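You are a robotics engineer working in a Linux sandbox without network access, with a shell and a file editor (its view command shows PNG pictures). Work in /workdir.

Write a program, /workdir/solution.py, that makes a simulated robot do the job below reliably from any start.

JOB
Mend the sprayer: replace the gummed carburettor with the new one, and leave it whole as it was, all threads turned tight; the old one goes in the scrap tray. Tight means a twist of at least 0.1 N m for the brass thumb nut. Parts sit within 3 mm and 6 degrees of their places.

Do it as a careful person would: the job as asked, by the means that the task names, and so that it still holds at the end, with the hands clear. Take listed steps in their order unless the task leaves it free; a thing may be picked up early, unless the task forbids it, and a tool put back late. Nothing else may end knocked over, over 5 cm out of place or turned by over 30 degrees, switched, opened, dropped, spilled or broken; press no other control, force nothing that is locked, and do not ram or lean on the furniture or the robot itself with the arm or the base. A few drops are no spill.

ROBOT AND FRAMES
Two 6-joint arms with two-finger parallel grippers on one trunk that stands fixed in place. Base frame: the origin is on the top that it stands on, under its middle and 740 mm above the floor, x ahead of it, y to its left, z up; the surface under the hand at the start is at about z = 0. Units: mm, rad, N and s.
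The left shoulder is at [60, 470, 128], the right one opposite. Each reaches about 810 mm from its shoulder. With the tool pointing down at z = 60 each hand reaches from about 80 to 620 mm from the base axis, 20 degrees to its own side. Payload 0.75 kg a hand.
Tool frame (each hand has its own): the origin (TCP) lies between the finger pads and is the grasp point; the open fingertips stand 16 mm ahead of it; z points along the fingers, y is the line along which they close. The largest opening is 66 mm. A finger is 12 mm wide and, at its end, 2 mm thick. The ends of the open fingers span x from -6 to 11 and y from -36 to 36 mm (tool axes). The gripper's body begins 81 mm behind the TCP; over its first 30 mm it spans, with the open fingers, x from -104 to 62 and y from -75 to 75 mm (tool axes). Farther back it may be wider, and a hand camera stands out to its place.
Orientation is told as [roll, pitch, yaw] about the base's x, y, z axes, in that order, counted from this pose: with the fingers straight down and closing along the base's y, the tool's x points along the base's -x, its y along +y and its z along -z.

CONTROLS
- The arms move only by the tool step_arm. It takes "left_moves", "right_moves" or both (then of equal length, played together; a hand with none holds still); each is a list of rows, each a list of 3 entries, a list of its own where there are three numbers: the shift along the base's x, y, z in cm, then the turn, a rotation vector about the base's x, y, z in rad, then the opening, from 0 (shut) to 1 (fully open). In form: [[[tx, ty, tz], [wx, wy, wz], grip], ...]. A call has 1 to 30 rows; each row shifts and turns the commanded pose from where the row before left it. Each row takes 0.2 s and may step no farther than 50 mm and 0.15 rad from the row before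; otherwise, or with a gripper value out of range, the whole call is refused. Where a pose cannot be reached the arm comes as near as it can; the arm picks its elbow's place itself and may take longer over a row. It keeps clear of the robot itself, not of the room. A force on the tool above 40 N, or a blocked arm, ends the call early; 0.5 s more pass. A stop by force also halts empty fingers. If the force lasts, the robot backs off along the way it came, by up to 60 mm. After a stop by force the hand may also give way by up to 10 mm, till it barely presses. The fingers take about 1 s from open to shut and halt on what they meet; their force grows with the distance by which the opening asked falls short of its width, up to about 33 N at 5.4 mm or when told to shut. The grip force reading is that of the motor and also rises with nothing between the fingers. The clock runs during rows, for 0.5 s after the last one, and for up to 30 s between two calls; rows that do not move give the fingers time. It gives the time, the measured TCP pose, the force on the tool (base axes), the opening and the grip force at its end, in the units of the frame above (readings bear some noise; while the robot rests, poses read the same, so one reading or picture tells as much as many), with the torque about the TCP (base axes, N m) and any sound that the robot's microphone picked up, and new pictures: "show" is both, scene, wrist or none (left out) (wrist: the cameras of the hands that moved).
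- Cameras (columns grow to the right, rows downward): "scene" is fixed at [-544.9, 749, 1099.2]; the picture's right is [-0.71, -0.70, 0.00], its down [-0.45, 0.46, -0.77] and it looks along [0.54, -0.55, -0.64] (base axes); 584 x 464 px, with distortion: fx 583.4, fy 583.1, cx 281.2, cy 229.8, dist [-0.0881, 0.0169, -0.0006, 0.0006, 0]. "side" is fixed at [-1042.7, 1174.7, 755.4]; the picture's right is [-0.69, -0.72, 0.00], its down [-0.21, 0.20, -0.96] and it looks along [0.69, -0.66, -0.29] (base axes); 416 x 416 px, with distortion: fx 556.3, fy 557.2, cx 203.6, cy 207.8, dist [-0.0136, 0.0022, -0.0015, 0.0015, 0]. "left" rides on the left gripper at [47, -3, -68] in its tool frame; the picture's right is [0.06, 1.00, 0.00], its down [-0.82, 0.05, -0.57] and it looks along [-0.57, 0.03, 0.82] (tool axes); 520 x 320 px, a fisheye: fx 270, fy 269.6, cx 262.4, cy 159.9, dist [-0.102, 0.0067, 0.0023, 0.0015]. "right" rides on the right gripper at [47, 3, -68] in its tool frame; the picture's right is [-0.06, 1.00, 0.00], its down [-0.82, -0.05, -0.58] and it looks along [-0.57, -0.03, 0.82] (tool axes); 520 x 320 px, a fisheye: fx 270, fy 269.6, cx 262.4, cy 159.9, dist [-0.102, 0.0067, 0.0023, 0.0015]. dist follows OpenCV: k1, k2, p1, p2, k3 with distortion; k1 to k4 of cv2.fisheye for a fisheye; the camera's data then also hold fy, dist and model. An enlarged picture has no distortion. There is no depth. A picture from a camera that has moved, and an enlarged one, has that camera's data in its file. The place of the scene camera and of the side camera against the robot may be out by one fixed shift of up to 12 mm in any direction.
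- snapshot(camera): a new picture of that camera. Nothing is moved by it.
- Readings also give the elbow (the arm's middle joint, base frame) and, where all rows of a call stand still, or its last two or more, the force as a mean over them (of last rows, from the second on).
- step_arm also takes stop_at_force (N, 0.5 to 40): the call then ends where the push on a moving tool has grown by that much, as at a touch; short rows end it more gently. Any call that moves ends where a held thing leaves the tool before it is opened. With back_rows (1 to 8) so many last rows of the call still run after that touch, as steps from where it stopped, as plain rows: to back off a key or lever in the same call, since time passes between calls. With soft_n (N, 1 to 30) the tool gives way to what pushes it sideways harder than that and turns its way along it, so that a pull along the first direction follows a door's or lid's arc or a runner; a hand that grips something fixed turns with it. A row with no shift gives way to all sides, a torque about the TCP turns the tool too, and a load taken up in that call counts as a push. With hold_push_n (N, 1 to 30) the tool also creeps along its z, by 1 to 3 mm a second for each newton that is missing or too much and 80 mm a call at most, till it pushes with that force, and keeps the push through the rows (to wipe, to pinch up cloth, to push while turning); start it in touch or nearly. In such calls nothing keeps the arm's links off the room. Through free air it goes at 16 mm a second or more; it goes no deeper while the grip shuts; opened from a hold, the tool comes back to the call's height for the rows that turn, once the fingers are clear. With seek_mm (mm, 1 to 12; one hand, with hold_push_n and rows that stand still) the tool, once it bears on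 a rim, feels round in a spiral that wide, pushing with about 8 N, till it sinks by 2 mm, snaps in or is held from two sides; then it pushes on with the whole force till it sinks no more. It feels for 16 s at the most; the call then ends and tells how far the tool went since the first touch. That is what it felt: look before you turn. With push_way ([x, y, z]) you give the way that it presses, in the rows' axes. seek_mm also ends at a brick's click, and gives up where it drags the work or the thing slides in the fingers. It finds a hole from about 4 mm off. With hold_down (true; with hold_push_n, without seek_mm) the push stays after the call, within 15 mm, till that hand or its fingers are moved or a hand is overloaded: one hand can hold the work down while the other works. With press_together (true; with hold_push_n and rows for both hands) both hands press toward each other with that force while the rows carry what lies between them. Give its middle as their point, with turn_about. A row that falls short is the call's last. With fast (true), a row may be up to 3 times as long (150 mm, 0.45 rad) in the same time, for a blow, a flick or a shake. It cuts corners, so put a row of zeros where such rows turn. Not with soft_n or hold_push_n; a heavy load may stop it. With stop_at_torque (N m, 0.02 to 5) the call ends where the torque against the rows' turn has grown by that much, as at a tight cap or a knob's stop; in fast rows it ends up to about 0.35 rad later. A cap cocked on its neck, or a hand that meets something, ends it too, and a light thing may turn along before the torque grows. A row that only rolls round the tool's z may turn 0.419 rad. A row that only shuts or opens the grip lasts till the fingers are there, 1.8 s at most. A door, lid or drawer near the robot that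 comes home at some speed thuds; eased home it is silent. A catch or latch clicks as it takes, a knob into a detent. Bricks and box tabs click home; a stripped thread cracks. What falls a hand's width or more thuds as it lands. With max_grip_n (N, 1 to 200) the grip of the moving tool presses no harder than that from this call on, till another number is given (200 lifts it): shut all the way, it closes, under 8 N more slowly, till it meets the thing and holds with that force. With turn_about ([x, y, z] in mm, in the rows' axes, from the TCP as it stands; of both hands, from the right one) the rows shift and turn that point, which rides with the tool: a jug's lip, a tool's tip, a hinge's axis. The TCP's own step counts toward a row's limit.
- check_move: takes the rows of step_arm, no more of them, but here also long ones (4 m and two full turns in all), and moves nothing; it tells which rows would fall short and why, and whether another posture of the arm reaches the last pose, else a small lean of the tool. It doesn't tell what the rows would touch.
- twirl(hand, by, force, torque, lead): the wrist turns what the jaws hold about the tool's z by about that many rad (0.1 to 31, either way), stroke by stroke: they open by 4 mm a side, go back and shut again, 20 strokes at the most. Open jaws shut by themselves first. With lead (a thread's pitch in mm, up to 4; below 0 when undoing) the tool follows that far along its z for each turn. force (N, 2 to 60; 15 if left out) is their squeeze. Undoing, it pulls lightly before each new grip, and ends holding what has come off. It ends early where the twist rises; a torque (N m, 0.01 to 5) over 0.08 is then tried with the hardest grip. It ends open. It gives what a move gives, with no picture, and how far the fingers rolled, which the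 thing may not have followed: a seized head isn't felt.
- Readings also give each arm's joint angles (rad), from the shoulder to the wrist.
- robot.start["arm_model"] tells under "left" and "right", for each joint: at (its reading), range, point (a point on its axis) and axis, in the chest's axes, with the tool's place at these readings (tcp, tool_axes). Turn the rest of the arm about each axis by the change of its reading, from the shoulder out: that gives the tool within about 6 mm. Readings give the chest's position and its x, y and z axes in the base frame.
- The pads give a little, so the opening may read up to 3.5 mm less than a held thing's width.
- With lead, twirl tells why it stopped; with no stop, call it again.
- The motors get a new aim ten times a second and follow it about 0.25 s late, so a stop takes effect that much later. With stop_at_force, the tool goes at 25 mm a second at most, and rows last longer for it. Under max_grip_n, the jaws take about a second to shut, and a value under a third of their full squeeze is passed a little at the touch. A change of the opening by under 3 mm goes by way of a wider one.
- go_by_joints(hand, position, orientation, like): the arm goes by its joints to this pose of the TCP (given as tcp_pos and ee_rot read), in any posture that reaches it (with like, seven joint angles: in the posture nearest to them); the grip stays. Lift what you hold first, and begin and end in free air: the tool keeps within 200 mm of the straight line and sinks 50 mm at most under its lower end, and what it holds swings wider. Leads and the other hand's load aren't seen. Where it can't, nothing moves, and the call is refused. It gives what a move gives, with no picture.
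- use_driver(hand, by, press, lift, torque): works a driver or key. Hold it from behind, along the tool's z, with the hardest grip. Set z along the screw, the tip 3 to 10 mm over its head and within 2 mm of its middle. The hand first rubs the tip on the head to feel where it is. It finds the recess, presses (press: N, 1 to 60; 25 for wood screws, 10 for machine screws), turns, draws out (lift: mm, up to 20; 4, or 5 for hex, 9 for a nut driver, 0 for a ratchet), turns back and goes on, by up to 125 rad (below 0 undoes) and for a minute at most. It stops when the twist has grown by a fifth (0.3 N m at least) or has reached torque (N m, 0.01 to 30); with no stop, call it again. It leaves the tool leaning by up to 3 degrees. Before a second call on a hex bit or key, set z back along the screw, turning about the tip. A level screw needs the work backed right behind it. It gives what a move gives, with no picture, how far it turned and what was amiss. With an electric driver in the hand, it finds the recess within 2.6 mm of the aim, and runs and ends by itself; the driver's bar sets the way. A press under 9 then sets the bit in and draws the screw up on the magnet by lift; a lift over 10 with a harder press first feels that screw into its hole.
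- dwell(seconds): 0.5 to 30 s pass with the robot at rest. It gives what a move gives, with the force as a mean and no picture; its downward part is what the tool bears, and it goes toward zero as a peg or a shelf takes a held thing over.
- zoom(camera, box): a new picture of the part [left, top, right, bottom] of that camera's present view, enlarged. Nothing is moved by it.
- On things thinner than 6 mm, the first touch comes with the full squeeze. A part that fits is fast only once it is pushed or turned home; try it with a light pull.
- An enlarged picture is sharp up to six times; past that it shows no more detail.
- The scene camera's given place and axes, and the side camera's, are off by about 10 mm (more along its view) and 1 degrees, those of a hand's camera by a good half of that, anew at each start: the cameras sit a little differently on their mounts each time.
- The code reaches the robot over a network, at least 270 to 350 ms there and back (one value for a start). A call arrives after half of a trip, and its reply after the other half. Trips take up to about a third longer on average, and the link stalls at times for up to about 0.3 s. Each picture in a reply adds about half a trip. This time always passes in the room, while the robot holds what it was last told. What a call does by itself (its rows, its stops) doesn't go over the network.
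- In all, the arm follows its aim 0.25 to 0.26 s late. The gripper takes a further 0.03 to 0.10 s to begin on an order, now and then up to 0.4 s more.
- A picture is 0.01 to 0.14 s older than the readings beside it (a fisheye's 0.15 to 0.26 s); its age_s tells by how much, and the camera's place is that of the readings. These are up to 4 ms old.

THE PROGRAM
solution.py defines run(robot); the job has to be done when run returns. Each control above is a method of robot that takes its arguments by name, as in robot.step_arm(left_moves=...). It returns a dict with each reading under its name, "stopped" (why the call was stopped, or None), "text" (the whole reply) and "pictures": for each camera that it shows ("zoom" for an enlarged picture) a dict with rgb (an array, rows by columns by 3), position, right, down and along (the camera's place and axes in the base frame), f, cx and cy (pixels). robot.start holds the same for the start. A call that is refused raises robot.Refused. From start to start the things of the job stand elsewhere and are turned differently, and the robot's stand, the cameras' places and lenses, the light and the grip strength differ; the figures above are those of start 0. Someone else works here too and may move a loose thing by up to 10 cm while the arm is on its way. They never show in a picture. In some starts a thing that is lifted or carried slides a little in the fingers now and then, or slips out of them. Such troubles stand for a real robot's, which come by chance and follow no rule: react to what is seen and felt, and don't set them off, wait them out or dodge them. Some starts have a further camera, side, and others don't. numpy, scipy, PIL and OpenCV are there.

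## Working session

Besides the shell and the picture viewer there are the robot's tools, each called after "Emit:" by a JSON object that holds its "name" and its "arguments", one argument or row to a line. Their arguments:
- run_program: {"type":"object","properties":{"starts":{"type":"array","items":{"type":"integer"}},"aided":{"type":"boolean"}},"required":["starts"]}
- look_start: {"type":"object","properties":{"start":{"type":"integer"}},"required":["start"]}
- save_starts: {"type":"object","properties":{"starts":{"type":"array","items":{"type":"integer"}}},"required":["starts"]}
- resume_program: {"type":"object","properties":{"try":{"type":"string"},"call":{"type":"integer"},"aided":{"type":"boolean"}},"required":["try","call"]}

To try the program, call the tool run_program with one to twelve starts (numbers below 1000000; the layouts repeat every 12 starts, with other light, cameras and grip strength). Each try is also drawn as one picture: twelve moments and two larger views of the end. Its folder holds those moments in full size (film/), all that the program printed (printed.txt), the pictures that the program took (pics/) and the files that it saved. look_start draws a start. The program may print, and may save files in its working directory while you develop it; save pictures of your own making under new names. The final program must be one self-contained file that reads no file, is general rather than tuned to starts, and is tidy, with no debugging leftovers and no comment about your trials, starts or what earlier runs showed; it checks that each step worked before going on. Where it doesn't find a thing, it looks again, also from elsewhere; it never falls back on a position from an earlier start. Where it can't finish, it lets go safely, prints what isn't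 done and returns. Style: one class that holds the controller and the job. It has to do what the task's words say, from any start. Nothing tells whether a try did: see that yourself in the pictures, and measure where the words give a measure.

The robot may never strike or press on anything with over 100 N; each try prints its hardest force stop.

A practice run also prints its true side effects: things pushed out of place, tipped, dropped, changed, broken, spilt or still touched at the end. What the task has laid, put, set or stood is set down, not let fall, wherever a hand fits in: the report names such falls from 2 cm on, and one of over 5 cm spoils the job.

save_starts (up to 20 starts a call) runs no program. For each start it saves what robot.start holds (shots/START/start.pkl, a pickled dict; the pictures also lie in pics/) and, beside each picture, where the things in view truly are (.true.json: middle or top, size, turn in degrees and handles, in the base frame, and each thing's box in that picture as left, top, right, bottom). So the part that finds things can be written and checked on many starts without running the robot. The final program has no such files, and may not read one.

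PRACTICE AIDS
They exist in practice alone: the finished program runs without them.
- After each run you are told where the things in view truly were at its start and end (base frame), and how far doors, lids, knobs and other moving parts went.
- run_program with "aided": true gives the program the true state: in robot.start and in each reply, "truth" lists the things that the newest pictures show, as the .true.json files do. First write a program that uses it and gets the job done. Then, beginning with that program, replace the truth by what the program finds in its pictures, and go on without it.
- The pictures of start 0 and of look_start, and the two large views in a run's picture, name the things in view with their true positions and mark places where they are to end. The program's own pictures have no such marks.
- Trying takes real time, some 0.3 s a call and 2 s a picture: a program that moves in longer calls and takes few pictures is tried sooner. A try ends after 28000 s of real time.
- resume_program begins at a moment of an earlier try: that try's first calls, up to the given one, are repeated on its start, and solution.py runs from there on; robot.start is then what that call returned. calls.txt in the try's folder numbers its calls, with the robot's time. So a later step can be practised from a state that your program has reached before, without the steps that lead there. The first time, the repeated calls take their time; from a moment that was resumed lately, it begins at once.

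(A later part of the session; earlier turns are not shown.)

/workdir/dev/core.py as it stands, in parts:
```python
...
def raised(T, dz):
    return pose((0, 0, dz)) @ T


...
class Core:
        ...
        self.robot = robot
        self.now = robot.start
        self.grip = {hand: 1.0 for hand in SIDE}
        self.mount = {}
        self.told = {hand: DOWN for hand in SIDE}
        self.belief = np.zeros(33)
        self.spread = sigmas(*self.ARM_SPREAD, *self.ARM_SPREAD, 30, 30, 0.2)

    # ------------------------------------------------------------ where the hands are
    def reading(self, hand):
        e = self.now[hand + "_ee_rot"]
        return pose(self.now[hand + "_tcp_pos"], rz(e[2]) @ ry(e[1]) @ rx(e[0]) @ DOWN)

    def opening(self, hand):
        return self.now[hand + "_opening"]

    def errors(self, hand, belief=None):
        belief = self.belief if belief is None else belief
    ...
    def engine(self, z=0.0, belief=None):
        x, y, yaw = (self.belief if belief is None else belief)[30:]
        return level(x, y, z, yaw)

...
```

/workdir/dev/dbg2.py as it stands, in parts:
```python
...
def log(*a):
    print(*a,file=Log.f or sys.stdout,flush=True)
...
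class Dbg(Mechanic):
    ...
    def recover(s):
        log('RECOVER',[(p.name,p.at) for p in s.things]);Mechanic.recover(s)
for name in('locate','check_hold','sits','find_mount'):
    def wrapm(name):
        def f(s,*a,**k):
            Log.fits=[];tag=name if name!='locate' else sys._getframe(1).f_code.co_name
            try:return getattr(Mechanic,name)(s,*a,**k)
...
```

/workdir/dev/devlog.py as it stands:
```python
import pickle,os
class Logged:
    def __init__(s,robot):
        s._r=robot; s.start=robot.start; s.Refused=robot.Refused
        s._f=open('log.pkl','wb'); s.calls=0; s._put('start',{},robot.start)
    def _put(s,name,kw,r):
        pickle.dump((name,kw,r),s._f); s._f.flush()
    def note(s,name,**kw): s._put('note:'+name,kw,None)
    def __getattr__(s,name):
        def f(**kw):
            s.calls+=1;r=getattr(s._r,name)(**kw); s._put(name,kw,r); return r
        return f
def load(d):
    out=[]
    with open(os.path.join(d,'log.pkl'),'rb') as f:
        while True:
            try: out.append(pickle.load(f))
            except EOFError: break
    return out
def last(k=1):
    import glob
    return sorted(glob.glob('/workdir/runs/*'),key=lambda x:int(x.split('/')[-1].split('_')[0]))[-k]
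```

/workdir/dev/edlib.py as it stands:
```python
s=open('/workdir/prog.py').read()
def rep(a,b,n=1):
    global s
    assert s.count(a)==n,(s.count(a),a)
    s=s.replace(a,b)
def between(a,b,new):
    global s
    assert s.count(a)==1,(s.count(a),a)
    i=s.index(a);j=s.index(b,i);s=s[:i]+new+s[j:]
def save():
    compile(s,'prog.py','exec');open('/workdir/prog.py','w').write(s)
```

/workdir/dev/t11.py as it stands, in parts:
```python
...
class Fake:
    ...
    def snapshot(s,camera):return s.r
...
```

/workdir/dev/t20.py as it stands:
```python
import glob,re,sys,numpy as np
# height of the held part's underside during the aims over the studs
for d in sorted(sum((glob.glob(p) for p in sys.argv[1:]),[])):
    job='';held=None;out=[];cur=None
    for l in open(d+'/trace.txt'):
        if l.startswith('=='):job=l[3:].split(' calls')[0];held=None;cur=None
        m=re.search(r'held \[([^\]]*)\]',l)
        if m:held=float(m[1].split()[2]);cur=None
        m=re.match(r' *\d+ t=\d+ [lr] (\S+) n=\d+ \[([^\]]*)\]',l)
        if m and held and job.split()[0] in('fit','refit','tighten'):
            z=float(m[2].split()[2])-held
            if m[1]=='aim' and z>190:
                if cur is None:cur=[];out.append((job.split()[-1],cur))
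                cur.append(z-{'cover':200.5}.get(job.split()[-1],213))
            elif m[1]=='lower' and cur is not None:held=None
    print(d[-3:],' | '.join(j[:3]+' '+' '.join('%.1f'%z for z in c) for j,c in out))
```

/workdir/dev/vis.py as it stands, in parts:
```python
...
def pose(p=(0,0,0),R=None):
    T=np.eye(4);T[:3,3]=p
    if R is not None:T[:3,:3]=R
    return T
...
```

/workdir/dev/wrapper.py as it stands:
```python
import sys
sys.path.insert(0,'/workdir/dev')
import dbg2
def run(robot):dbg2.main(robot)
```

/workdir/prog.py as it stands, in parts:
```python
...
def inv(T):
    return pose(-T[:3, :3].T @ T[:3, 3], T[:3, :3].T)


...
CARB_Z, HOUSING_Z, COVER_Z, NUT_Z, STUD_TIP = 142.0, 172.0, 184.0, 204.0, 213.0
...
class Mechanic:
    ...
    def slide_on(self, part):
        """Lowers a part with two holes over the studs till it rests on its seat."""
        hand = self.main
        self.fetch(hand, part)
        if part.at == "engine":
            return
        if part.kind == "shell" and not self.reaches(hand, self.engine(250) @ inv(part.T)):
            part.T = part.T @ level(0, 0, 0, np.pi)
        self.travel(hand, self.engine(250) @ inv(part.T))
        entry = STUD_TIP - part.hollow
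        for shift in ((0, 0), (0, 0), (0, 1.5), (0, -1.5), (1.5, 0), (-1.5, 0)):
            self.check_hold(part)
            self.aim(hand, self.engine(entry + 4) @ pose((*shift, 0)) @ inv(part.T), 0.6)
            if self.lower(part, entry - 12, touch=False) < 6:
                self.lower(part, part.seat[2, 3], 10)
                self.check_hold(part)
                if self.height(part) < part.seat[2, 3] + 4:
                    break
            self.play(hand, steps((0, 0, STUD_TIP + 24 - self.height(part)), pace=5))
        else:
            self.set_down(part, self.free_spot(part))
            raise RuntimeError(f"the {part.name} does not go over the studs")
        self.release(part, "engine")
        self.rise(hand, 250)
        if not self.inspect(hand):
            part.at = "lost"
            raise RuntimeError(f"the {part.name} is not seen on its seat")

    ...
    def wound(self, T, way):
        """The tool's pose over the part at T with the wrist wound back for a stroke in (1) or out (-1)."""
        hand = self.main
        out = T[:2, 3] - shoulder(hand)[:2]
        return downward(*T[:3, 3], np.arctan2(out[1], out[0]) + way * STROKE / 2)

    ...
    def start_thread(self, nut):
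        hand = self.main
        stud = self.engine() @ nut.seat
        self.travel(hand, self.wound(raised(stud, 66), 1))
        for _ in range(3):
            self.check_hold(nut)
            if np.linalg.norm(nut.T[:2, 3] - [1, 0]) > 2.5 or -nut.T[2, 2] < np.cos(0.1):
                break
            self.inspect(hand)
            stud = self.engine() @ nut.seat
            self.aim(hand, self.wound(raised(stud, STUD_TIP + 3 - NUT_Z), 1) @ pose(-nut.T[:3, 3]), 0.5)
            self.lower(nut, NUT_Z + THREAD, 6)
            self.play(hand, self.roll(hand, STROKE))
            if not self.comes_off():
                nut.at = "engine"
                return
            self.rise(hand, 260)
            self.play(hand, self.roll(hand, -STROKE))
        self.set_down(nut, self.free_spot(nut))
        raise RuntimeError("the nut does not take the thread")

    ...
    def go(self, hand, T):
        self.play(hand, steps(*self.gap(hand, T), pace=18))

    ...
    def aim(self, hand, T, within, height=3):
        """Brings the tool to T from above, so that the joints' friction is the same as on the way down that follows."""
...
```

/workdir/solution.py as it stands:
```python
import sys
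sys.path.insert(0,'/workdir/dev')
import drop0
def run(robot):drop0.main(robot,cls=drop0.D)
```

```bash
cd /workdir && python3 - <<'E'
exec(open('/workdir/dev/edlib.py').read())
rep("""            self.aim(hand, self.engine(entry + 4) @ pose((*shift, 0)) @ inv(part.T), 0.6)
""","""            self.line_up(hand, self.engine(entry) @ pose((*shift, 0)) @ inv(part.T), 0.6)
""")
rep("""            self.aim(hand, self.wound(raised(stud, STUD_TIP + 3 - NUT_Z), 1) @ pose(-nut.T[:3, 3]), 0.5)
""","""            self.line_up(hand, self.wound(raised(stud, STUD_TIP - NUT_Z), 1) @ pose(-nut.T[:3, 3]), 0.5)
""")
rep("""    # ------------------------------------------------------------ where the hands are
""","""    def line_up(self, hand, T, within):
        \"\"\"Brings the tool just over T, where its load meets a stud, in two stages so that it does not dip that far.\"\"\"
        self.go(hand, raised(T, 20))
        self.aim(hand, raised(T, 8), within, 4)

    # ------------------------------------------------------------ where the hands are
""")
save()
s=open('/workdir/dev/dbg2.py').read()
s=s.replace("""Mechanic.recover(s)
""","""Mechanic.recover(s)
        if 'truth' in s.robot.start:
            t=s.robot.snapshot(camera='scene')['truth'];t=t['things'] if isinstance(t,dict) else t
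            log('  TRUTH','; '.join('%s %s tilt %s'%(e['name'].split()[-1],e.get('centre',e.get('top')),e.get('tilt')) for e in t))
""")
open('/workdir/dev/dbg2.py','w').write(s)
E
python3 - <<'E'
import pickle
e=pickle.load(open('/workdir/runs/031_start319/drop4.pkl','rb'));print(type(e['truth']),str(e['truth'])[:1500])
E
cp dev/wrapper.py solution.py
```

```text
<class 'list'> [{'name': 'new carburettor', 'centre': [160.0, -203.0, 15.0], 'size': [57.0, 57.0, 30.0], 'yaw': 27.0, 'tilt': 0, 'foot_top_z': [0.0, 30.0]}, {'name': 'cream filter housing', 'centre': [265.0, -353.0, 6.0], 'size': [76.0, 56.0, 12.0], 'yaw': -61.0, 'tilt': 0, 'foot_top_z': [0.0, 12.0]}, {'name': 'yellow filter foam', 'centre': [262.0, -14.0, 11.0], 'size': [66.0, 46.0, 21.0], 'yaw': -84.0, 'tilt': 0, 'foot_top_z': [0.0, 21.0]}, {'name': 'black filter cover', 'centre': [323.0, -462.0, 10.0], 'size': [76.0, 56.0, 20.0], 'yaw': -120.0, 'tilt': 0, 'foot_top_z': [0.0, 20.0]}, {'name': 'brass thumb nut', 'centre': [180.0, -426.0, 10.0], 'size': [20.0, 19.0, 15.0], 'yaw': 161.0, 'tilt': 90, 'foot_top_z': [0.0, 19.0]}, {'name': 'brass thumb nut', 'centre': [77.0, -255.0, 8.0], 'size': [20.0, 19.0, 15.0], 'yaw': 44.0, 'tilt': 180, 'foot_top_z': [0.0, 15.0]}, {'name': 'gummed carburettor', 'centre': [289.0, 51.0, 15.0], 'size': [57.0, 57.0, 30.0], 'yaw': -105.0, 'tilt': 180, 'foot_top_z': [0.0, 30.0]}, {'name': 'scrap tray', 'top': [28.0, -171.0, 4.0], 'size': [130.0, 110.0], 'yaw': 6.0}, {'name': 'carburettor leaflet', 'centre': [404.0, -1.0, 133.0], 'size': [420.0, 193.0, 265.0], 'yaw': -109.0, 'tilt': 0, 'foot_top_z': [0.0, 265.0]}, {'name': 'scrap tray', 'centre': [28.0, -171.0, 12.0], 'size': [140.0, 120.0, 24.0], 'yaw': 6.0, 'tilt': 0, 'foot_top_z': [0.0, 24.0]}]
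```

Emit:
{"name": "run_program", "arguments": {
  "starts": [312,313,316,321,326,327,329,330,331,332,334,335],
  "aided": true
}}

```text
start 312: the program ran to its end; ended at 939 s after 427 calls; force stops 0; side effects: none; picture: runs/032_start312/film.png
truly, at the start (base frame, mm): new carburettor middle [179.0, -92.0, 15.0], turned -15.0 degrees; cream filter housing middle [145.0, 60.0, 178.0], turned -90.0 degrees; black filter cover middle [145.0, 60.0, 194.0], turned -90.0 degrees; brass thumb nut middle [145.0, 82.0, 211.0], turned -90.0 degrees; brass thumb nut middle [145.0, 38.0, 211.0], turned -90.0 degrees; gummed carburettor middle [141.0, 60.0, 157.0], turned -90.0 degrees; scrap tray top [37.0, -207.0, 4.0], turned 125.0 degrees
truly, at the end (base frame, mm): new carburettor middle [141.0, 61.0, 157.0], turned -92.0 degrees; cream filter housing middle [144.0, 61.0, 178.0], turned -90.0 degrees; yellow filter foam middle [145.0, 61.0, 186.0], turned -91.0 degrees; black filter cover middle [146.0, 61.0, 194.0], turned -90.0 degrees; brass thumb nut middle [145.0, 82.0, 211.0], turned 74.0 degrees; brass thumb nut middle [145.0, 38.0, 211.0], turned -53.0 degrees; gummed carburettor middle [32.0, -200.0, 19.0], turned 151.0 degrees; scrap tray top [37.0, -207.0, 4.0], turned 125.0 degrees; carburettor leaflet middle [435.0, 63.0, 133.0], turned -80.0 degrees
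The sprayer is mended.

start 313: the program ran to its end; ended at 945 s after 428 calls; force stops 0; side effects: none; picture: runs/032_start313/film.png
truly, at the start (base frame, mm): new carburettor middle [126.0, -248.0, 15.0], turned -90.0 degrees; cream filter housing middle [145.0, 60.0, 178.0], turned -90.0 degrees; black filter cover middle [145.0, 60.0, 194.0], turned -90.0 degrees; brass thumb nut middle [145.0, 82.0, 211.0], turned -90.0 degrees; brass thumb nut middle [145.0, 38.0, 211.0], turned -90.0 degrees; gummed carburettor middle [141.0, 60.0, 157.0], turned -90.0 degrees; scrap tray top [181.0, -116.0, 4.0], turned 171.0 degrees; carburettor leaflet middle [408.0, -5.0, 133.0], turned -80.0 degrees; scrap tray middle [181.0, -116.0, 12.0], turned 171.0 degrees
truly, at the end (base frame, mm): new carburettor middle [140.0, 61.0, 157.0], turned -90.0 degrees; cream filter housing middle [145.0, 61.0, 178.0], turned -89.0 degrees; yellow filter foam middle [144.0, 61.0, 186.0], turned -90.0 degrees; black filter cover middle [146.0, 61.0, 194.0], turned -90.0 degrees; brass thumb nut middle [145.0, 82.0, 211.0], turned 68.0 degrees; brass thumb nut middle [145.0, 38.0, 211.0], turned -21.0 degrees; gummed carburettor middle [183.0, -120.0, 19.0], turned -158.0 degrees; scrap tray top [181.0, -116.0, 4.0], turned 171.0 degrees
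The sprayer is mended.

start 316: the program ran to its end; ended at 947 s after 428 calls; force stops 0; side effects: none; picture: runs/032_start316/film.png
truly, at the start (base frame, mm): new carburettor middle [208.0, -155.0, 16.0], turned -162.0 degrees; cream filter housing middle [145.0, -40.0, 178.0], turned -90.0 degrees; black filter cover middle [145.0, -40.0, 194.0], turned -90.0 degrees; brass thumb nut middle [145.0, -18.0, 211.0], turned -90.0 degrees; brass thumb nut middle [145.0, -62.0, 211.0], turned -90.0 degrees; gummed carburettor middle [141.0, -40.0, 157.0], turned -90.0 degrees; scrap tray top [39.0, -201.0, 4.0], turned -112.0 degrees
truly, at the end (base frame, mm): new carburettor middle [140.0, -41.0, 157.0], turned -89.0 degrees; cream filter housing middle [145.0, -41.0, 178.0], turned -89.0 degrees; black filter cover middle [145.0, -41.0, 194.0], turned -89.0 degrees; brass thumb nut middle [145.0, -18.0, 211.0], turned 94.0 degrees; brass thumb nut middle [145.0, -62.0, 211.0], turned 156.0 degrees; gummed carburettor middle [30.0, -201.0, 19.0], turned -81.0 degrees; scrap tray top [39.0, -201.0, 4.0], turned -112.0 degrees; carburettor leaflet middle [402.0, 81.0, 133.0], turned -85.0 degrees
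Trying to tighten the first nut: the nut does not take the thread
The sprayer is mended.

start 321: the program ran to its end; ended at 977 s after 447 calls; force stops 0; side effects: none; picture: runs/032_start321/film.png
truly, at the start (base frame, mm): new carburettor middle [277.0, 192.0, 15.0], turned -44.0 degrees; cream filter housing middle [155.0, 40.0, 178.0], turned 90.0 degrees; black filter cover middle [155.0, 40.0, 194.0], turned 90.0 degrees; brass thumb nut middle [155.0, 18.0, 211.0], turned 90.0 degrees; brass thumb nut middle [155.0, 62.0, 211.0], turned 90.0 degrees; gummed carburettor middle [159.0, 40.0, 157.0], turned 90.0 degrees; scrap tray top [235.0, 390.0, 4.0], turned 90.0 degrees; scrap tray middle [235.0, 390.0, 12.0], turned 90.0 degrees
truly, at the end (base frame, mm): new carburettor middle [159.0, 41.0, 157.0], turned 90.0 degrees; cream filter housing middle [155.0, 40.0, 178.0], turned 90.0 degrees; yellow filter foam middle [156.0, 39.0, 186.0], turned 91.0 degrees; black filter cover middle [155.0, 41.0, 194.0], turned 92.0 degrees; brass thumb nut middle [155.0, 18.0, 211.0], turned 15.0 degrees; brass thumb nut middle [155.0, 62.0, 211.0], turned -83.0 degrees; gummed carburettor middle [253.0, 379.0, 19.0], turned 122.0 degrees; scrap tray top [235.0, 390.0, 4.0], turned 90.0 degrees; scrap tray middle [235.0, 390.0, 12.0], turned 90.0 degrees
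Trying to take off the filter housing: stopped in row 11 (left hand): the held thing left the tool; the commanded pose is now the measured one
Trying to refit the filter housing: stopped in row 1 (left hand): the held thing left the tool; the commanded pose is now the measured one
The sprayer is mended.

start 326: the program ran to its end; ended at 1032 s after 481 calls; force stops 0; side effects: none; picture: runs/032_start326/film.png
truly, at the start (base frame, mm): new carburettor middle [205.0, -102.0, 15.0], turned -6.0 degrees; cream filter housing middle [145.0, 60.0, 178.0], turned -90.0 degrees; black filter cover middle [145.0, 60.0, 194.0], turned -90.0 degrees; brass thumb nut middle [145.0, 82.0, 211.0], turned -90.0 degrees; brass thumb nut middle [145.0, 38.0, 211.0], turned -90.0 degrees; gummed carburettor middle [141.0, 60.0, 157.0], turned -90.0 degrees; scrap tray top [13.0, -211.0, 4.0], turned 110.0 degrees
truly, at the end (base frame, mm): new carburettor middle [140.0, 61.0, 157.0], turned -90.0 degrees; cream filter housing middle [145.0, 61.0, 178.0], turned -89.0 degrees; yellow filter foam middle [146.0, 61.0, 186.0], turned -89.0 degrees; black filter cover middle [146.0, 60.0, 194.0], turned -90.0 degrees; brass thumb nut middle [145.0, 82.0, 211.0], turned -151.0 degrees; brass thumb nut middle [145.0, 38.0, 211.0], turned -27.0 degrees; gummed carburettor middle [4.0, -205.0, 19.0], turned -104.0 degrees; scrap tray top [13.0, -211.0, 4.0], turned 110.0 degrees
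Trying to tighten the second nut: the nut does not take the thread
The sprayer is mended.

start 327: the program ran to its end; ended at 903 s after 404 calls; force stops 0; side effects: none; picture: runs/032_start327/film.png
truly, at the start (base frame, mm): new carburettor middle [257.0, 176.0, 15.0], turned -119.0 degrees; cream filter housing middle [155.0, 40.0, 178.0], turned 90.0 degrees; black filter cover middle [155.0, 40.0, 194.0], turned 90.0 degrees; brass thumb nut middle [155.0, 18.0, 211.0], turned 90.0 degrees; brass thumb nut middle [155.0, 62.0, 211.0], turned 90.0 degrees; gummed carburettor middle [159.0, 40.0, 157.0], turned 90.0 degrees; scrap tray top [235.0, 390.0, 4.0], turned 90.0 degrees; scrap tray middle [235.0, 390.0, 12.0], turned 90.0 degrees
truly, at the end (base frame, mm): new carburettor middle [159.0, 40.0, 157.0], turned 89.0 degrees; cream filter housing middle [155.0, 41.0, 178.0], turned 89.0 degrees; yellow filter foam middle [155.0, 41.0, 186.0], turned 89.0 degrees; black filter cover middle [154.0, 41.0, 194.0], turned 89.0 degrees; brass thumb nut middle [155.0, 18.0, 211.0], turned 9.0 degrees; brass thumb nut middle [155.0, 62.0, 211.0], turned 13.0 degrees; gummed carburettor middle [235.0, 371.0, 19.0], turned 118.0 degrees; scrap tray top [235.0, 390.0, 4.0], turned 90.0 degrees; scrap tray middle [235.0, 390.0, 12.0], turned 90.0 degrees
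The sprayer is mended.

start 329: the program ran to its end; ended at 842 s after 376 calls; force stops 0; side effects: none; picture: runs/032_start329/film.png
truly, at the start (base frame, mm): new carburettor middle [-3.0, -147.0, 15.0], turned -36.0 degrees; cream filter housing middle [145.0, -40.0, 178.0], turned -90.0 degrees; black filter cover middle [145.0, -40.0, 194.0], turned -90.0 degrees; brass thumb nut middle [145.0, -18.0, 211.0], turned -90.0 degrees; brass thumb nut middle [145.0, -62.0, 211.0], turned -90.0 degrees; gummed carburettor middle [140.0, -40.0, 157.0], turned -90.0 degrees; scrap tray top [142.0, -291.0, 4.0], turned -101.0 degrees; scrap tray middle [142.0, -291.0, 12.0], turned -101.0 degrees
truly, at the end (base frame, mm): new carburettor middle [140.0, -41.0, 157.0], turned -90.0 degrees; cream filter housing middle [145.0, -41.0, 178.0], turned -88.0 degrees; black filter cover middle [145.0, -41.0, 194.0], turned -88.0 degrees; brass thumb nut middle [145.0, -18.0, 211.0], turned 21.0 degrees; brass thumb nut middle [145.0, -62.0, 211.0], turned -41.0 degrees; gummed carburettor middle [142.0, -279.0, 19.0], turned -105.0 degrees; scrap tray top [142.0, -291.0, 4.0], turned -101.0 degrees; scrap tray middle [142.0, -291.0, 12.0], turned -101.0 degrees
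The sprayer is mended.

start 330: the program ran to its end; ended at 949 s after 416 calls; force stops 0; side effects: none; picture: runs/032_start330/film.png
truly, at the start (base frame, mm): new carburettor middle [302.0, -26.0, 15.0], turned -3.0 degrees; cream filter housing middle [155.0, 40.0, 178.0], turned 90.0 degrees; black filter cover middle [155.0, 40.0, 194.0], turned 90.0 degrees; brass thumb nut middle [155.0, 18.0, 211.0], turned 90.0 degrees; brass thumb nut middle [155.0, 62.0, 211.0], turned 90.0 degrees; gummed carburettor middle [159.0, 40.0, 157.0], turned 90.0 degrees; scrap tray top [230.0, 286.0, 4.0], turned 75.0 degrees; scrap tray middle [230.0, 286.0, 12.0], turned 75.0 degrees
truly, at the end (base frame, mm): new carburettor middle [160.0, 41.0, 157.0], turned 90.0 degrees; cream filter housing middle [155.0, 41.0, 178.0], turned 90.0 degrees; yellow filter foam middle [155.0, 41.0, 186.0], turned 90.0 degrees; black filter cover middle [155.0, 41.0, 194.0], turned 90.0 degrees; brass thumb nut middle [155.0, 18.0, 211.0], turned 157.0 degrees; brass thumb nut middle [155.0, 62.0, 211.0], turned 125.0 degrees; gummed carburettor middle [233.0, 283.0, 19.0], turned 106.0 degrees; scrap tray top [230.0, 286.0, 4.0], turned 75.0 degrees; scrap tray middle [230.0, 286.0, 12.0], turned 75.0 degrees
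The sprayer is mended.

start 331: the program ran to its end; ended at 843 s after 378 calls; force stops 0; side effects: none; picture: runs/032_start331/film.png
truly, at the start (base frame, mm): new carburettor middle [160.0, -203.0, 15.0], turned 27.0 degrees; cream filter housing middle [145.0, -40.0, 178.0], turned -90.0 degrees; black filter cover middle [145.0, -40.0, 194.0], turned -90.0 degrees; brass thumb nut middle [145.0, -18.0, 211.0], turned -90.0 degrees; brass thumb nut middle [145.0, -62.0, 211.0], turned -90.0 degrees; gummed carburettor middle [140.0, -40.0, 157.0], turned -90.0 degrees; scrap tray top [28.0, -171.0, 4.0], turned 6.0 degrees
truly, at the end (base frame, mm): new carburettor middle [140.0, -40.0, 157.0], turned -91.0 degrees; cream filter housing middle [146.0, -41.0, 178.0], turned 90.0 degrees; black filter cover middle [145.0, -41.0, 194.0], turned -88.0 degrees; brass thumb nut middle [145.0, -18.0, 211.0], turned 124.0 degrees; brass thumb nut middle [145.0, -62.0, 211.0], turned 140.0 degrees; gummed carburettor middle [27.0, -171.0, 19.0], turned -143.0 degrees; scrap tray top [28.0, -171.0, 4.0], turned 6.0 degrees
The sprayer is mended.

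start 332: the program ran to its end; ended at 1137 s after 545 calls; force stops 0; side effects: none; picture: runs/032_start332/film.png
truly, at the start (base frame, mm): new carburettor middle [224.0, -113.0, 15.0], turned -107.0 degrees; cream filter housing middle [145.0, 60.0, 178.0], turned -90.0 degrees; yellow filter foam middle [145.0, 60.0, 186.0], turned -90.0 degrees; black filter cover middle [145.0, 60.0, 194.0], turned -90.0 degrees; brass thumb nut middle [145.0, 82.0, 211.0], turned -90.0 degrees; brass thumb nut middle [145.0, 38.0, 211.0], turned -90.0 degrees; gummed carburettor middle [141.0, 60.0, 157.0], turned -90.0 degrees; scrap tray top [16.0, -196.0, 4.0], turned 179.0 degrees
truly, at the end (base frame, mm): new carburettor middle [140.0, 60.0, 157.0], turned -90.0 degrees; cream filter housing middle [145.0, 61.0, 178.0], turned -90.0 degrees; yellow filter foam middle [146.0, 61.0, 186.0], turned -90.0 degrees; black filter cover middle [146.0, 60.0, 194.0], turned -90.0 degrees; brass thumb nut middle [145.0, 82.0, 211.0], turned -147.0 degrees; brass thumb nut middle [145.0, 38.0, 211.0], turned -172.0 degrees; gummed carburettor middle [13.0, -195.0, 19.0], turned -149.0 degrees; scrap tray top [16.0, -196.0, 4.0], turned 179.0 degrees; carburettor leaflet middle [410.0, -68.0, 133.0], turned -81.0 degrees
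Trying to put the gummed carburettor in the scrap tray: stopped in row 17 (left hand): the held thing left the tool; the commanded pose is now the measured one
The sprayer is mended.

start 334: the program ran to its end; ended at 936 s after 405 calls; force stops 0; side effects: none; picture: runs/032_start334/film.png
truly, at the start (base frame, mm): new carburettor middle [38.0, 120.0, 15.0], turned -140.0 degrees; cream filter housing middle [145.0, 60.0, 178.0], turned -90.0 degrees; yellow filter foam middle [145.0, 60.0, 186.0], turned -90.0 degrees; black filter cover middle [145.0, 60.0, 194.0], turned -90.0 degrees; brass thumb nut middle [145.0, 82.0, 211.0], turned -90.0 degrees; brass thumb nut middle [145.0, 38.0, 211.0], turned -90.0 degrees; gummed carburettor middle [141.0, 60.0, 157.0], turned -90.0 degrees; scrap tray top [44.0, -165.0, 4.0], turned 147.0 degrees; carburettor leaflet middle [351.0, 72.0, 133.0], turned -89.0 degrees
truly, at the end (base frame, mm): new carburettor middle [140.0, 61.0, 157.0], turned -91.0 degrees; cream filter housing middle [145.0, 61.0, 178.0], turned -90.0 degrees; yellow filter foam middle [144.0, 61.0, 186.0], turned -90.0 degrees; black filter cover middle [144.0, 61.0, 194.0], turned -90.0 degrees; brass thumb nut middle [145.0, 82.0, 211.0], turned 27.0 degrees; brass thumb nut middle [145.0, 38.0, 211.0], turned 6.0 degrees; gummed carburettor middle [43.0, -163.0, 19.0], turned 152.0 degrees; scrap tray top [44.0, -165.0, 4.0], turned 147.0 degrees; carburettor leaflet middle [351.0, 72.0, 133.0], turned -89.0 degrees
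The sprayer is mended.

start 335: the program ran to its end; ended at 896 s after 415 calls; force stops 0; side effects: none; picture: runs/032_start335/film.png
truly, at the start (base frame, mm): new carburettor middle [222.0, -207.0, 15.0], turned -18.0 degrees; cream filter housing middle [145.0, -40.0, 178.0], turned -90.0 degrees; black filter cover middle [145.0, -40.0, 194.0], turned -90.0 degrees; brass thumb nut middle [145.0, -18.0, 211.0], turned -90.0 degrees; brass thumb nut middle [145.0, -62.0, 211.0], turned -90.0 degrees; gummed carburettor middle [140.0, -40.0, 157.0], turned -90.0 degrees; scrap tray top [19.0, -224.0, 4.0], turned -179.0 degrees
truly, at the end (base frame, mm): new carburettor middle [140.0, -41.0, 157.0], turned -89.0 degrees; cream filter housing middle [145.0, -41.0, 178.0], turned -89.0 degrees; black filter cover middle [145.0, -41.0, 194.0], turned -88.0 degrees; brass thumb nut middle [145.0, -18.0, 211.0], turned -54.0 degrees; brass thumb nut middle [145.0, -62.0, 211.0], turned -147.0 degrees; gummed carburettor middle [15.0, -228.0, 19.0], turned -60.0 degrees; scrap tray top [19.0, -224.0, 4.0], turned -179.0 degrees; carburettor leaflet middle [439.0, 86.0, 133.0], turned -109.0 degrees
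The sprayer is mended.
```

```bash
cd /workdir && python3 dev/t20.py 'runs/032*'; grep -c "start_thread n=14" runs/032*/trace.txt | tr '\n' ' '; echo; grep -c "start_thread n=14" runs/029*/trace.txt | cut -d: -f2| tr '\n' ' '; echo;  awk '/== tighten the first/{f=1} f' runs/032_start316/trace.txt | sed -n 14,70p | cut -c1-150
```

```text
312 car 7.7 11.1 | hou 8.0 12.1 | cov 7.0 | nut 4.7 8.0 8.0 11.0 | nut 8.5
313 car 8.5 9.8 12.6 | hou 7.9 8.7 | cov 8.4 | nut 9.4 | nut 8.1
316 car 5.9 12.6 7.6 7.4 10.3 3.9 | hou 9.2 6.6 8.1 12.0 11.1 11.4 | cov 3.6 12.1 7.7 | nut 6.5 12.1 6.5 9.5 8.1 | nut 8.1 7.9 8.3
321 car 8.1 | hou 8.4 14.8 9.2 | cov 8.9 | cov 2.3 4.1 | nut 7.9 | nut 8.9 11.6 7.9
326 car 7.7 13.2 9.1 | hou 6.6 | cov 7.9 | nut 8.6 | nut 7.8 8.5
327 car 6.5 10.1 9.3 12.7 8.0 | hou 8.0 9.5 9.4 | cov 7.6 11.8 | nut 7.4 7.4 11.5 11.3 10.2 | nut 8.2 6.6 9.7
329 car 8.7 | hou 7.7 8.7 7.9 | cov 9.5 7.7 12.7 11.5 9.4 | nut 7.7 | nut 9.0 6.8
330 car 7.1 13.0 12.1 9.4 | hou 8.2 8.5 12.3 10.9 | cov 8.7 | nut 7.2 9.2 8.2 10.8 9.7 | nut 8.8
331 car 7.8 | hou 7.2 9.0 13.0 9.2 | cov 7.8 9.1 10.6 | nut 7.2 7.7 11.8 9.0 | nut 8.4 8.9 9.4
332 car 7.8 8.2 7.8 8.6 | hou 8.3 7.3 | cov 9.3 11.8 9.6 9.5 10.0 | nut 11.0 9.4 7.1 11.5 12.4 8.3 7.6 6.9 | nut 8.7 7.0 8.3 14.0 5.7 12.0 10.5
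334 car 6.6 8.7 12.6 12.5 | hou 7.1 13.0 11.0 11.0 | cov 8.1 8.9 6.4 8.1 | nut 5.1 8.0 | nut 6.6
335 car 9.2 10.3 | hou 9.0 8.5 7.7 9.0 11.7 9.6 | cov 9.5 9.4 6.3 9.1 | nut 8.1 8.1 11.0 10.3 8.3 12.3 8.4 7.8 | nut 9.3 8.8 10.4 10.9 7.9 8.8
runs/032_start312/trace.txt:2 runs/032_start313/trace.txt:2 runs/032_start316/trace.txt:2 runs/032_start321/trace.txt:2 runs/032_start326/trace.txt:2 runs/032_start327/trace.txt:2 runs/032_start329/trace.txt:2 runs/032_start330/trace.txt:2 runs/032_start331/trace.txt:2 runs/032_start332/trace.txt:2 runs/032_start334/trace.txt:2 runs/032_start335/trace.txt:2 
2 2 2 2 2 2 2 2 2 2 2 2 
266 t=580 r pick_up.rise n=3 [ 304.4 -238.5   99.1] [ 0.5  1.4 60. ] F [ 0.6  0.3 -7. ] Mz -0.04 o 18.5 g 33.5 
    fit 45 check_hold 1.00 doubt 0.0 [-0.2 -0.4 -0. ] [ 0.1 -0.1  0. ]
      held [ 3.9 -0.  19. ] [ 0.2 -0.1 60.6]
269 t=589 r follow n=31 [146.9 -15.9 266.4] [  -0.1   -3.8 -120.6] F [ 5.6 22.7  9.2] Mz 0.0 o 18.5 g 32.8 
    fit 46 check_hold 0.95 doubt 0.0 [-0.1 -0.1  0.2] [ 0. -0.  0.]
      held [ 4.   0.  18.8] [ 0.2 -0.1 60.6]
272 t=602 r follow n=50 [ 294.6 -214.1  134.8] [ -0.9   1.5 -89.1] F [0.5 0.6 3.6] Mz 0.01 o 18.2 g 32.5 
    fit 47 check_hold 1.00 doubt 0.0 [-0.   0.   0.2] [ 0.1 -0.  -0. ]
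      held [ 4.   0.  18.6] [ 0.  -0.1 60.6]
274 t=605 r set_down.go n=5 [ 291.6 -210.8   59.3] [  0.1   0.2 -89.4] F [0.7 1.1 3.7] Mz -0.01 o 18.2 g 32.9 
275 t=607 r aim n=5 [ 291.7 -213.1   52.4] [  0.1   0.1 -89.3] F [1.1 1.7 2.9] Mz -0.06 o 18.2 g 33.2 
276 t=609 r lower n=7 [ 292.  -212.7   27.6] [  0.3   0.  -89.2] F [0.6 1.5 3.7] Mz -0.02 o 18.2 g 32.9 
277 t=612 r lower n=18 [ 290.7 -214.3   18.8] [ -0.   -0.2 -88.9] F [-1.7 -1.5 -0.8] Mz 0.04 o 18.2 g 32.9 row 9 (right hand): the force on the tool c
278 t=613 r release n=1 [ 289.9 -214.7   18.7] [ -0.3  -0.4 -89.1] F [-0.8 -0.8 -0.7] Mz 0.05 o 40.6 g 0.1 
279 t=615 r set_down.rise n=5 [ 292.5 -215.5  114. ] [ -0.9  -1.4 -90. ] F [ 0.5  0.6 -6.5] Mz -0.02 o 40.6 g 0.0 
RECOVER [('gummed carburettor', 'tray'), ('new carburettor', 'engine'), ('filter housing with its foam', 'engine'), ('filter cover', 'engine'), ('thum
280 t=616 l recover n=1 [299.3 408.9 329.6] [ 0.1 -0.1 -1.8] F [0.  0.3 0.7] Mz 0.0 o 66.1 g 0.1 
281 t=617 r recover n=1 [ 293.4 -215.8  115.7] [ -0.6  -1.3 -90.1] F [ 4.2  4.  -3.6] Mz 0.0 o 54.4 g 0.1 
282 t=618 r recover.rise n=1 [ 293.2 -215.9  136.8] [ -0.5  -1.3 -90. ] F [ 0.3  1.  -6.7] Mz -0.02 o 54.4 g 0.0 
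  TRUTH carburettor [140.0, -41.0, 157.0] tilt 0; housing [145.0, -41.0, 178.0] tilt 0; cover [145.0, -41.0, 194.0] tilt 0; nut [291.0, -208.0, 8.0] t
284 t=620 r follow n=1 [ 292.6 -211.6  126.9] [  0.5   0.3 -90.4] F [5.5 5.2 1.7] Mz 0.07 o 40.3 g 0.0 
    search 1 brass 0.80 [ 290.7 -210.4    0.     0. ] 0.0s next 0.24
    fit 48 measure 0.95 doubt 0.1 [-1.3  0.9 -0. ] [ 0.   0.  -0.1]
286 t=623 r pick_up.go n=5 [ 288.1 -208.8   54.3] [  0.6   0.7 -89.8] F [0.8 0.9 4.8] Mz 0.08 o 40.3 g 0.1 
    fit 49 measure 1.00 doubt 0.1 [ 0.8 -0.8  0.2] [-0.  0. -1.]
288 t=625 r close_in.go n=1 [ 287.8 -210.    44.1] [  0.    0.1 -89.8] F [0.5 0.8 3.9] Mz -0.07 o 40.3 g 0.0 
289 t=627 r aim n=5 [ 290.9 -211.4   34.6] [ -0.1  -0.2 -89.9] F [0.7 0.9 4.9] Mz 0.04 o 40.3 g 0.0 
290 t=628 r close_in n=4 [ 292.3 -211.7   23.4] [ -0.   -0.1 -89.9] F [0.2 0.8 4.2] Mz 0.07 o 40.3 g 0.1 
291 t=630 r close_in n=2 [ 292.7 -211.6   19.6] [ -0.2  -0.1 -89.9] F [0.3 0.5 4.4] Mz 0.07 o 40.3 g 0.2 
292 t=631 r grasp n=1 [ 293.  -211.5   19.4] [ -0.2  -0.  -89.8] F [1.9 1.4 6.6] Mz 0.11 o 18.6 g 32.8 
293 t=632 r pick_up.rise n=3 [ 288.3 -216.6   32.7] [ -1.2  -1.3 -89.8] F [-0.5 -0.1 -7.7] Mz -0.04 o 18.6 g 33.3 
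294 t=634 r pick_up.rise n=3 [ 288.8 -216.7  101. ] [ -1.1  -1.3 -90.7] F [ 0.9  0.5 -6.3] Mz -0.04 o 18.6 g 33.2 
    fit 50 check_hold 0.92 doubt 0.0 [-0.  -0.2  0.3] [-0.1  0.   0. ]
      held [ 1.1 -0.  19.1] [  0.   -0.1 -89.8]
297 t=647 r follow n=50 [149.6 -14.1 274.2] [   2.1    0.1 -120.3] F [ 2.5 11.7  6.7] Mz -0.04 o 18.6 g 32.8 
    fit 51 check_hold 0.88 doubt 0.0 [-0.   0.2 -0.1] [ 0.1 -0.   0. ]
      held [ 1.2 -0.  19.2] [ -0.1  -0.2 -89.8]
    fit 52 inspect 0.89 doubt 0.6 [ 0.2 -0.4 -0. ] [-0.  -0.   0.1]
300 t=649 r line_up.go n=2 [142.  -21.7 246.3] [   0.4   -0.6 -119.9] F [ 4.8 17.9  6.4] Mz 0.0 o 18.6 g 33.0 
301 t=651 r aim n=5 [141.4 -22.5 238.7] [   0.    -0.1 -119.7] F [ 4.3 18.8  7.2] Mz -0.02 o 18.6 g 33.1 
302 t=653 r aim n=5 [142.7 -21.7 244.3] [  -0.4    0.4 -120.2] F [ 2.8 14.9  6. ] Mz -0.04 o 18.4 g 32.7 
303 t=655 r aim n=5 [142.  -22.8 238.7] [  -0.    -0.  -120.2] F [ 4.6 18.2  6. ] Mz 0.03 o 18.4 g 32.8 
304 t=657 r aim n=5 [141.7 -22.6 241.7] [  -0.1    0.1 -120.2] F [ 3.8 16.   6.3] Mz 0.04 o 18.4 g 33.0 
305 t=659 r aim n=5 [141.8 -22.7 240.3] [  -0.     0.1 -120.2] F [ 3.4 15.5  6.1] Mz 0.0 o 18.4 g 32.7 
306 t=662 r lower n=20 [143.1 -21.5 228.4] [  -0.2    0.8 -120.1] F [0.7 2.5 2.1] Mz 0.0 o 18.4 g 32.9 row 12 (right hand): the force on the tool chan
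307 t=666 r start_thread n=14 [143.5 -21.3 228. ] [  0.6   0.6 -80.7] F [ 0.1 -2.4 -3.4] Mz 0.01 o 18.4 g 33.2 
308 t=667 r comes_off n=3 [143.5 -21.2 228.2] [  0.2  -0.6 -80.8] F [ -3.4 -15.3 -22.4] Mz 0.01 o 18.4 g 33.2 
309 t=668 r comes_off n=1 [143.4 -21.1 228.4] [ -0.   -1.2 -80.9] F [ -3.1 -17.2 -26.5] Mz 0.06 o 18.5 g 33.0 
310 t=670 r comes_off n=4 [143.6 -21.2 228.2] [  0.4  -0.  -80.9] F [ 2.3 12.7  9.2] Mz 0.01 o 18.4 g 33.0 
311 t=674 r wind_back n=15 [142.6 -20.1 223.8] [  -0.     0.3 -118.9] F [ 0.3  4.5 -0.1] Mz 0.0 o 30.1 g 0.1 
312 t=675 r grasp n=1 [143.  -21.  223.9] [   0.1    0.1 -118.8] F [-1.4 -4.8 -1.2] Mz -0.02 o 18.1 g 32.9 
313 t=682 r run_down n=28 [143.3 -21.  223.4] [  0.4  -0.2 -79.2] F [ -3.1 -13.5  -8. ] Mz 0.02 o 18.0 g 33.0 
314 t=686 r wind_back n=15 [142.2 -20.1 223.8] [   0.1    0.1 -119.2] F [ 2.7 12.2  3.5] Mz -0.03 o 30.0 g 0.0 
315 t=688 r aim n=6 [142.9 -21.7 229.7] [   0.1    0.1 -119.7] F [ 2.6 14.7  6.1] Mz 0.0 o 30.0 g 0.1 
316 t=690 r aim n=5 [142.7 -22.1 225.2] [   0.1   -0.3 -120.2] F [ 4.4 16.6  5.7] Mz 0.03 o 30.0 g 0.1 
317 t=692 r aim n=5 [142.4 -21.5 226.6] [  -0.2   -0.  -120.1] F [ 2.8 16.1  6. ] Mz 0.0 o 30.0 g 0.0 
318 t=693 r grasp n=1 [142.8 -21.4 225.9] [  -0.2    0.1 -120.2] F [ 3.5 16.8  5.3] Mz 0.0 o 18.7 g 32.7 
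```

```bash
cd /workdir && for s in 321 332; do grep -B5 -A16 "RECOVER" runs/032_start$s/trace.txt | grep -v "^RECOVER\| r recover" | sed 's/F \[.*Mz [-0-9.]*//' | cut -c1-200; done
```

```text
142 t=334 l aim n=5 [151.8  34.  217. ] [  0.3  -0.2 -91. ]  o 66.0 g 0.1 
143 t=336 l close_in n=8 [151.7  33.8 191.8] [  0.1  -0.  -91. ]  o 66.0 g 0.1 
144 t=337 l close_in n=1 [151.8  33.8 189.6] [  0.1  -0.1 -91. ]  o 66.0 g 0.0 
145 t=339 l grasp n=1 [150.9  33.5 189.1] [  0.   -0.2 -91.1]  o 55.3 g 33.2 
146 t=342 l take_off n=11 [150.6  34.4 234.1] [  0.   -0.2 -91.3]  o 0.0 g 25.5 row 11 (left hand): the held thing left the tool; the commanded 
147 t=344 l recover n=1 [150.5  33.9 233.1] [  0.   -0.2 -91.3]  o 35.9 g 0.1 
148 t=345 l recover.rise n=2 [150.1  36.5 279.4] [  0.1  -0.3 -91.5]  o 35.9 g 0.0 
  TRUTH carburettor [277.0, 192.0, 15.0] tilt 0; housing [155.0, 41.0, 178.0] tilt 0; foam [156.0, 39.0, 187.0] tilt 0; cover [66.0, 262.0, 10.0] tilt 0; nut [140.0, 220.0, 8.0] tilt 0; nut [3.0, 204.
151 t=348 l follow n=2 [151.9  33.9 257.5] [  0.4   0.6 -78.3]  o 35.9 g 0.0 
    fit 20 inspect 0.86 doubt 17.6 [0.5 0.4 0.1] [-0.1  0.1 -0.3]
    fit 21 sits 0.83 doubt 5.5 [-0.3 -0.5  0.9] [ 0.2 -0.3 -0.5]
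154 t=352 l follow n=2 [149.3  33.8 257.4] [ -0.5   0.6 -90.7]  o 66.0 g 0.0 
    fit 22 inspect 0.91 doubt 17.1 [0.4 0.1 0.1] [-0.2  0.1 -0.2]
156 t=355 l close_in.go n=2 [151.3  33.5 223.7] [ -0.2  -0.2 -91.4]  o 66.0 g 0.1 
157 t=357 l aim n=5 [150.8  35.  213.3] [ -0.1  -0.2 -91.5]  o 66.0 g 0.0 
158 t=359 l close_in n=7 [151.2  35.6 193.4] [ -0.1  -0.1 -91.5]  o 66.0 g 0.2 
159 t=361 l close_in n=2 [151.1  35.9 189.9] [ -0.1  -0.2 -91.5]  o 66.0 g 0.1 
160 t=362 l grasp n=1 [150.6  35.9 189.9] [  0.   -0.4 -91.4]  o 55.2 g 33.3 
161 t=366 l take_off n=11 [151.4  38.1 246. ] [  0.1  -0.8 -91.7]  o 55.2 g 32.8 
162 t=367 l take_off.rise n=1 [151.3  38.5 267. ] [  0.2  -1.2 -91.7]  o 55.2 g 32.7 
--
233 t=511 l pick_up.rise n=3 [282.2 -51.7  29.1] [  -0.     0.4 -179.5]  o 55.0 g 32.4 
234 t=513 l pick_up.rise n=3 [283.4 -54.4  90.8] [   0.1    0.4 -179.7]  o 52.1 g 0.1 
    fit 36 check_hold 0.26 doubt 5.8 [-2.5  0.2 -3.6] [0.1 4.8 0.7]
      held [ 1.5  0.  19.4] [ 0.9 -0.7  0.4]
236 t=520 l follow n=36 [283.5 -55.1  92.2] [   0.4    0.5 -179.7]  o 0.3 g 23.9 row 1 (left hand): the held thing left the tool; the commanded p
237 t=521 l recover n=1 [283.4 -54.7  93.9] [  0.3   0.5 179.8]  o 35.7 g 0.1 
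  TRUTH carburettor [159.0, 41.0, 157.0] tilt 0; housing [289.0, -52.0, 6.0] tilt 0; foam [288.0, -53.0, 15.0] tilt 0; cover [66.0, 262.0, 10.0] tilt 0; nut [140.0, 220.0, 8.0] tilt 0; nut [3.0, 204.0
240 t=528 l follow n=24 [302.5 405.2 326.7] [ 1.9  2.1 -0.3]  o 35.7 g 0.0 
241 t=532 r follow n=12 [268.6 -89.2 312.2] [ -0.5  -1.7 -87.4]  o 65.8 g 0.1 
243 t=534 r look_around n=3 [267.8 -87.2 311.3] [ -1.6  -0.6 -28.6]  o 65.8 g 0.2 
245 t=536 r look_around n=3 [268.  -87.2 310.9] [-1.4  1.  31.2]  o 65.8 g 0.2 
247 t=538 r look_around n=3 [269.  -87.1 309.5] [ 0.1  1.9 91. ]  o 65.8 g 0.1 
249 t=540 r look_around n=3 [268.8 -87.2 310.7] [  1.7   0.8 150.5]  o 65.8 g 0.0 
251 t=542 r look_around n=3 [268.2 -87.2 311.4] [   1.4   -1.1 -149.8]  o 65.8 g 0.1 
    search 6 other 0.88 [282.7 -52.8   0.    0. ] 0.2s next 0.44
253 t=549 r follow n=28 [ 302.7 -409.5  328.5] [-1.   1.7  0.8]  o 65.8 g 0.1 
254 t=554 l follow n=20 [282.6 -45.1  76.6] [ 0.3 -0.5  0.3]  o 65.9 g 0.0 
    search 1 other 0.92 [282.7 -55.3   0.    0. ] 0.1s next 0.43
    fit 37 measure 0.92 doubt 7.2 [-1.2  0.   0.3] [-0.   0.3  1.3]
256 t=557 l pick_up.go n=2 [286.7 -54.   56.5] [ 0.6 -0.3  1.3]  o 65.9 g 0.1 
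158 t=380 l aim n=5 [152.9  60.8 201.3] [-0.3  0.  -0. ]  o 66.0 g 0.0 
159 t=383 l close_in n=10 [153.   61.1 177.3] [-0.8 -0.1  0. ]  o 66.0 g 0.1 
160 t=384 l close_in n=3 [153.3  61.6 170.3] [-0.9 -0.1  0. ]  o 66.0 g 0.0 
161 t=386 l grasp n=1 [153.4  61.2 170.2] [-1. -0.  0.]  o 56.4 g 33.3 
162 t=391 l take_off n=17 [152.5  62.3 250. ] [-0.6  0.1 -0. ]  o 0.0 g 23.3 row 17 (left hand): the held thing left the tool; the commanded 
163 t=392 l recover n=1 [152.5  62.3 250. ] [-0.6 -0.  -0. ]  o 36.2 g 0.0 
164 t=393 l recover.rise n=2 [152.8  62.9 280.8] [-0.7 -0.  -0.1]  o 36.2 g 0.0 
  TRUTH carburettor [224.0, -113.0, 15.0] tilt 0; housing [104.0, 270.0, 6.0] tilt 0; foam [104.0, 270.0, 15.0] tilt 0; cover [326.0, 253.0, 10.0] tilt 0; nut [45.0, 195.0, 8.0] tilt 0; nut [208.0, 25
167 t=398 l follow n=11 [149.8  60.6 266.2] [ -1.    0.  -77.6]  o 36.2 g 0.2 
    fit 23 inspect 0.82 doubt 0.2 [ 0.1 -0.   0.1] [-0.1 -0.1 -0.1]
    fit 24 sits 0.92 doubt 0.2 [ 0.3  0.  -0.3] [0.1 0.  0.1]
170 t=403 l follow n=11 [153.2  60.5 260.1] [ 0.4 -0.2 -0.3]  o 66.2 g 0.1 
    fit 25 inspect 0.80 doubt 0.8 [ 0.3 -0.2  0.1] [ 0.1 -0.2  0.2]
172 t=405 l close_in.go n=3 [152.6  57.9 204.3] [1.1 0.1 0.2]  o 66.2 g 0.0 
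173 t=407 l aim n=5 [151.9  61.1 195.9] [0.3 0.  0.1]  o 66.2 g 0.0 
174 t=409 l aim n=6 [152.9  60.3 201.4] [-0.4  0.3  0.1]  o 66.2 g 0.0 
175 t=412 l close_in n=10 [152.6  61.1 177.5] [-0.7  0.2 -0. ]  o 66.2 g 0.1 
176 t=413 l close_in n=3 [152.5  61.1 172. ] [-1.   0.2 -0. ]  o 66.2 g 0.0 
177 t=414 l close_in n=1 [152.5  61.2 170.1] [-0.9  0.2 -0. ]  o 66.2 g 0.0 
178 t=416 l grasp n=1 [152.6  60.9 169.8] [-1.2  0.   0. ]  o 56.2 g 33.2 
```

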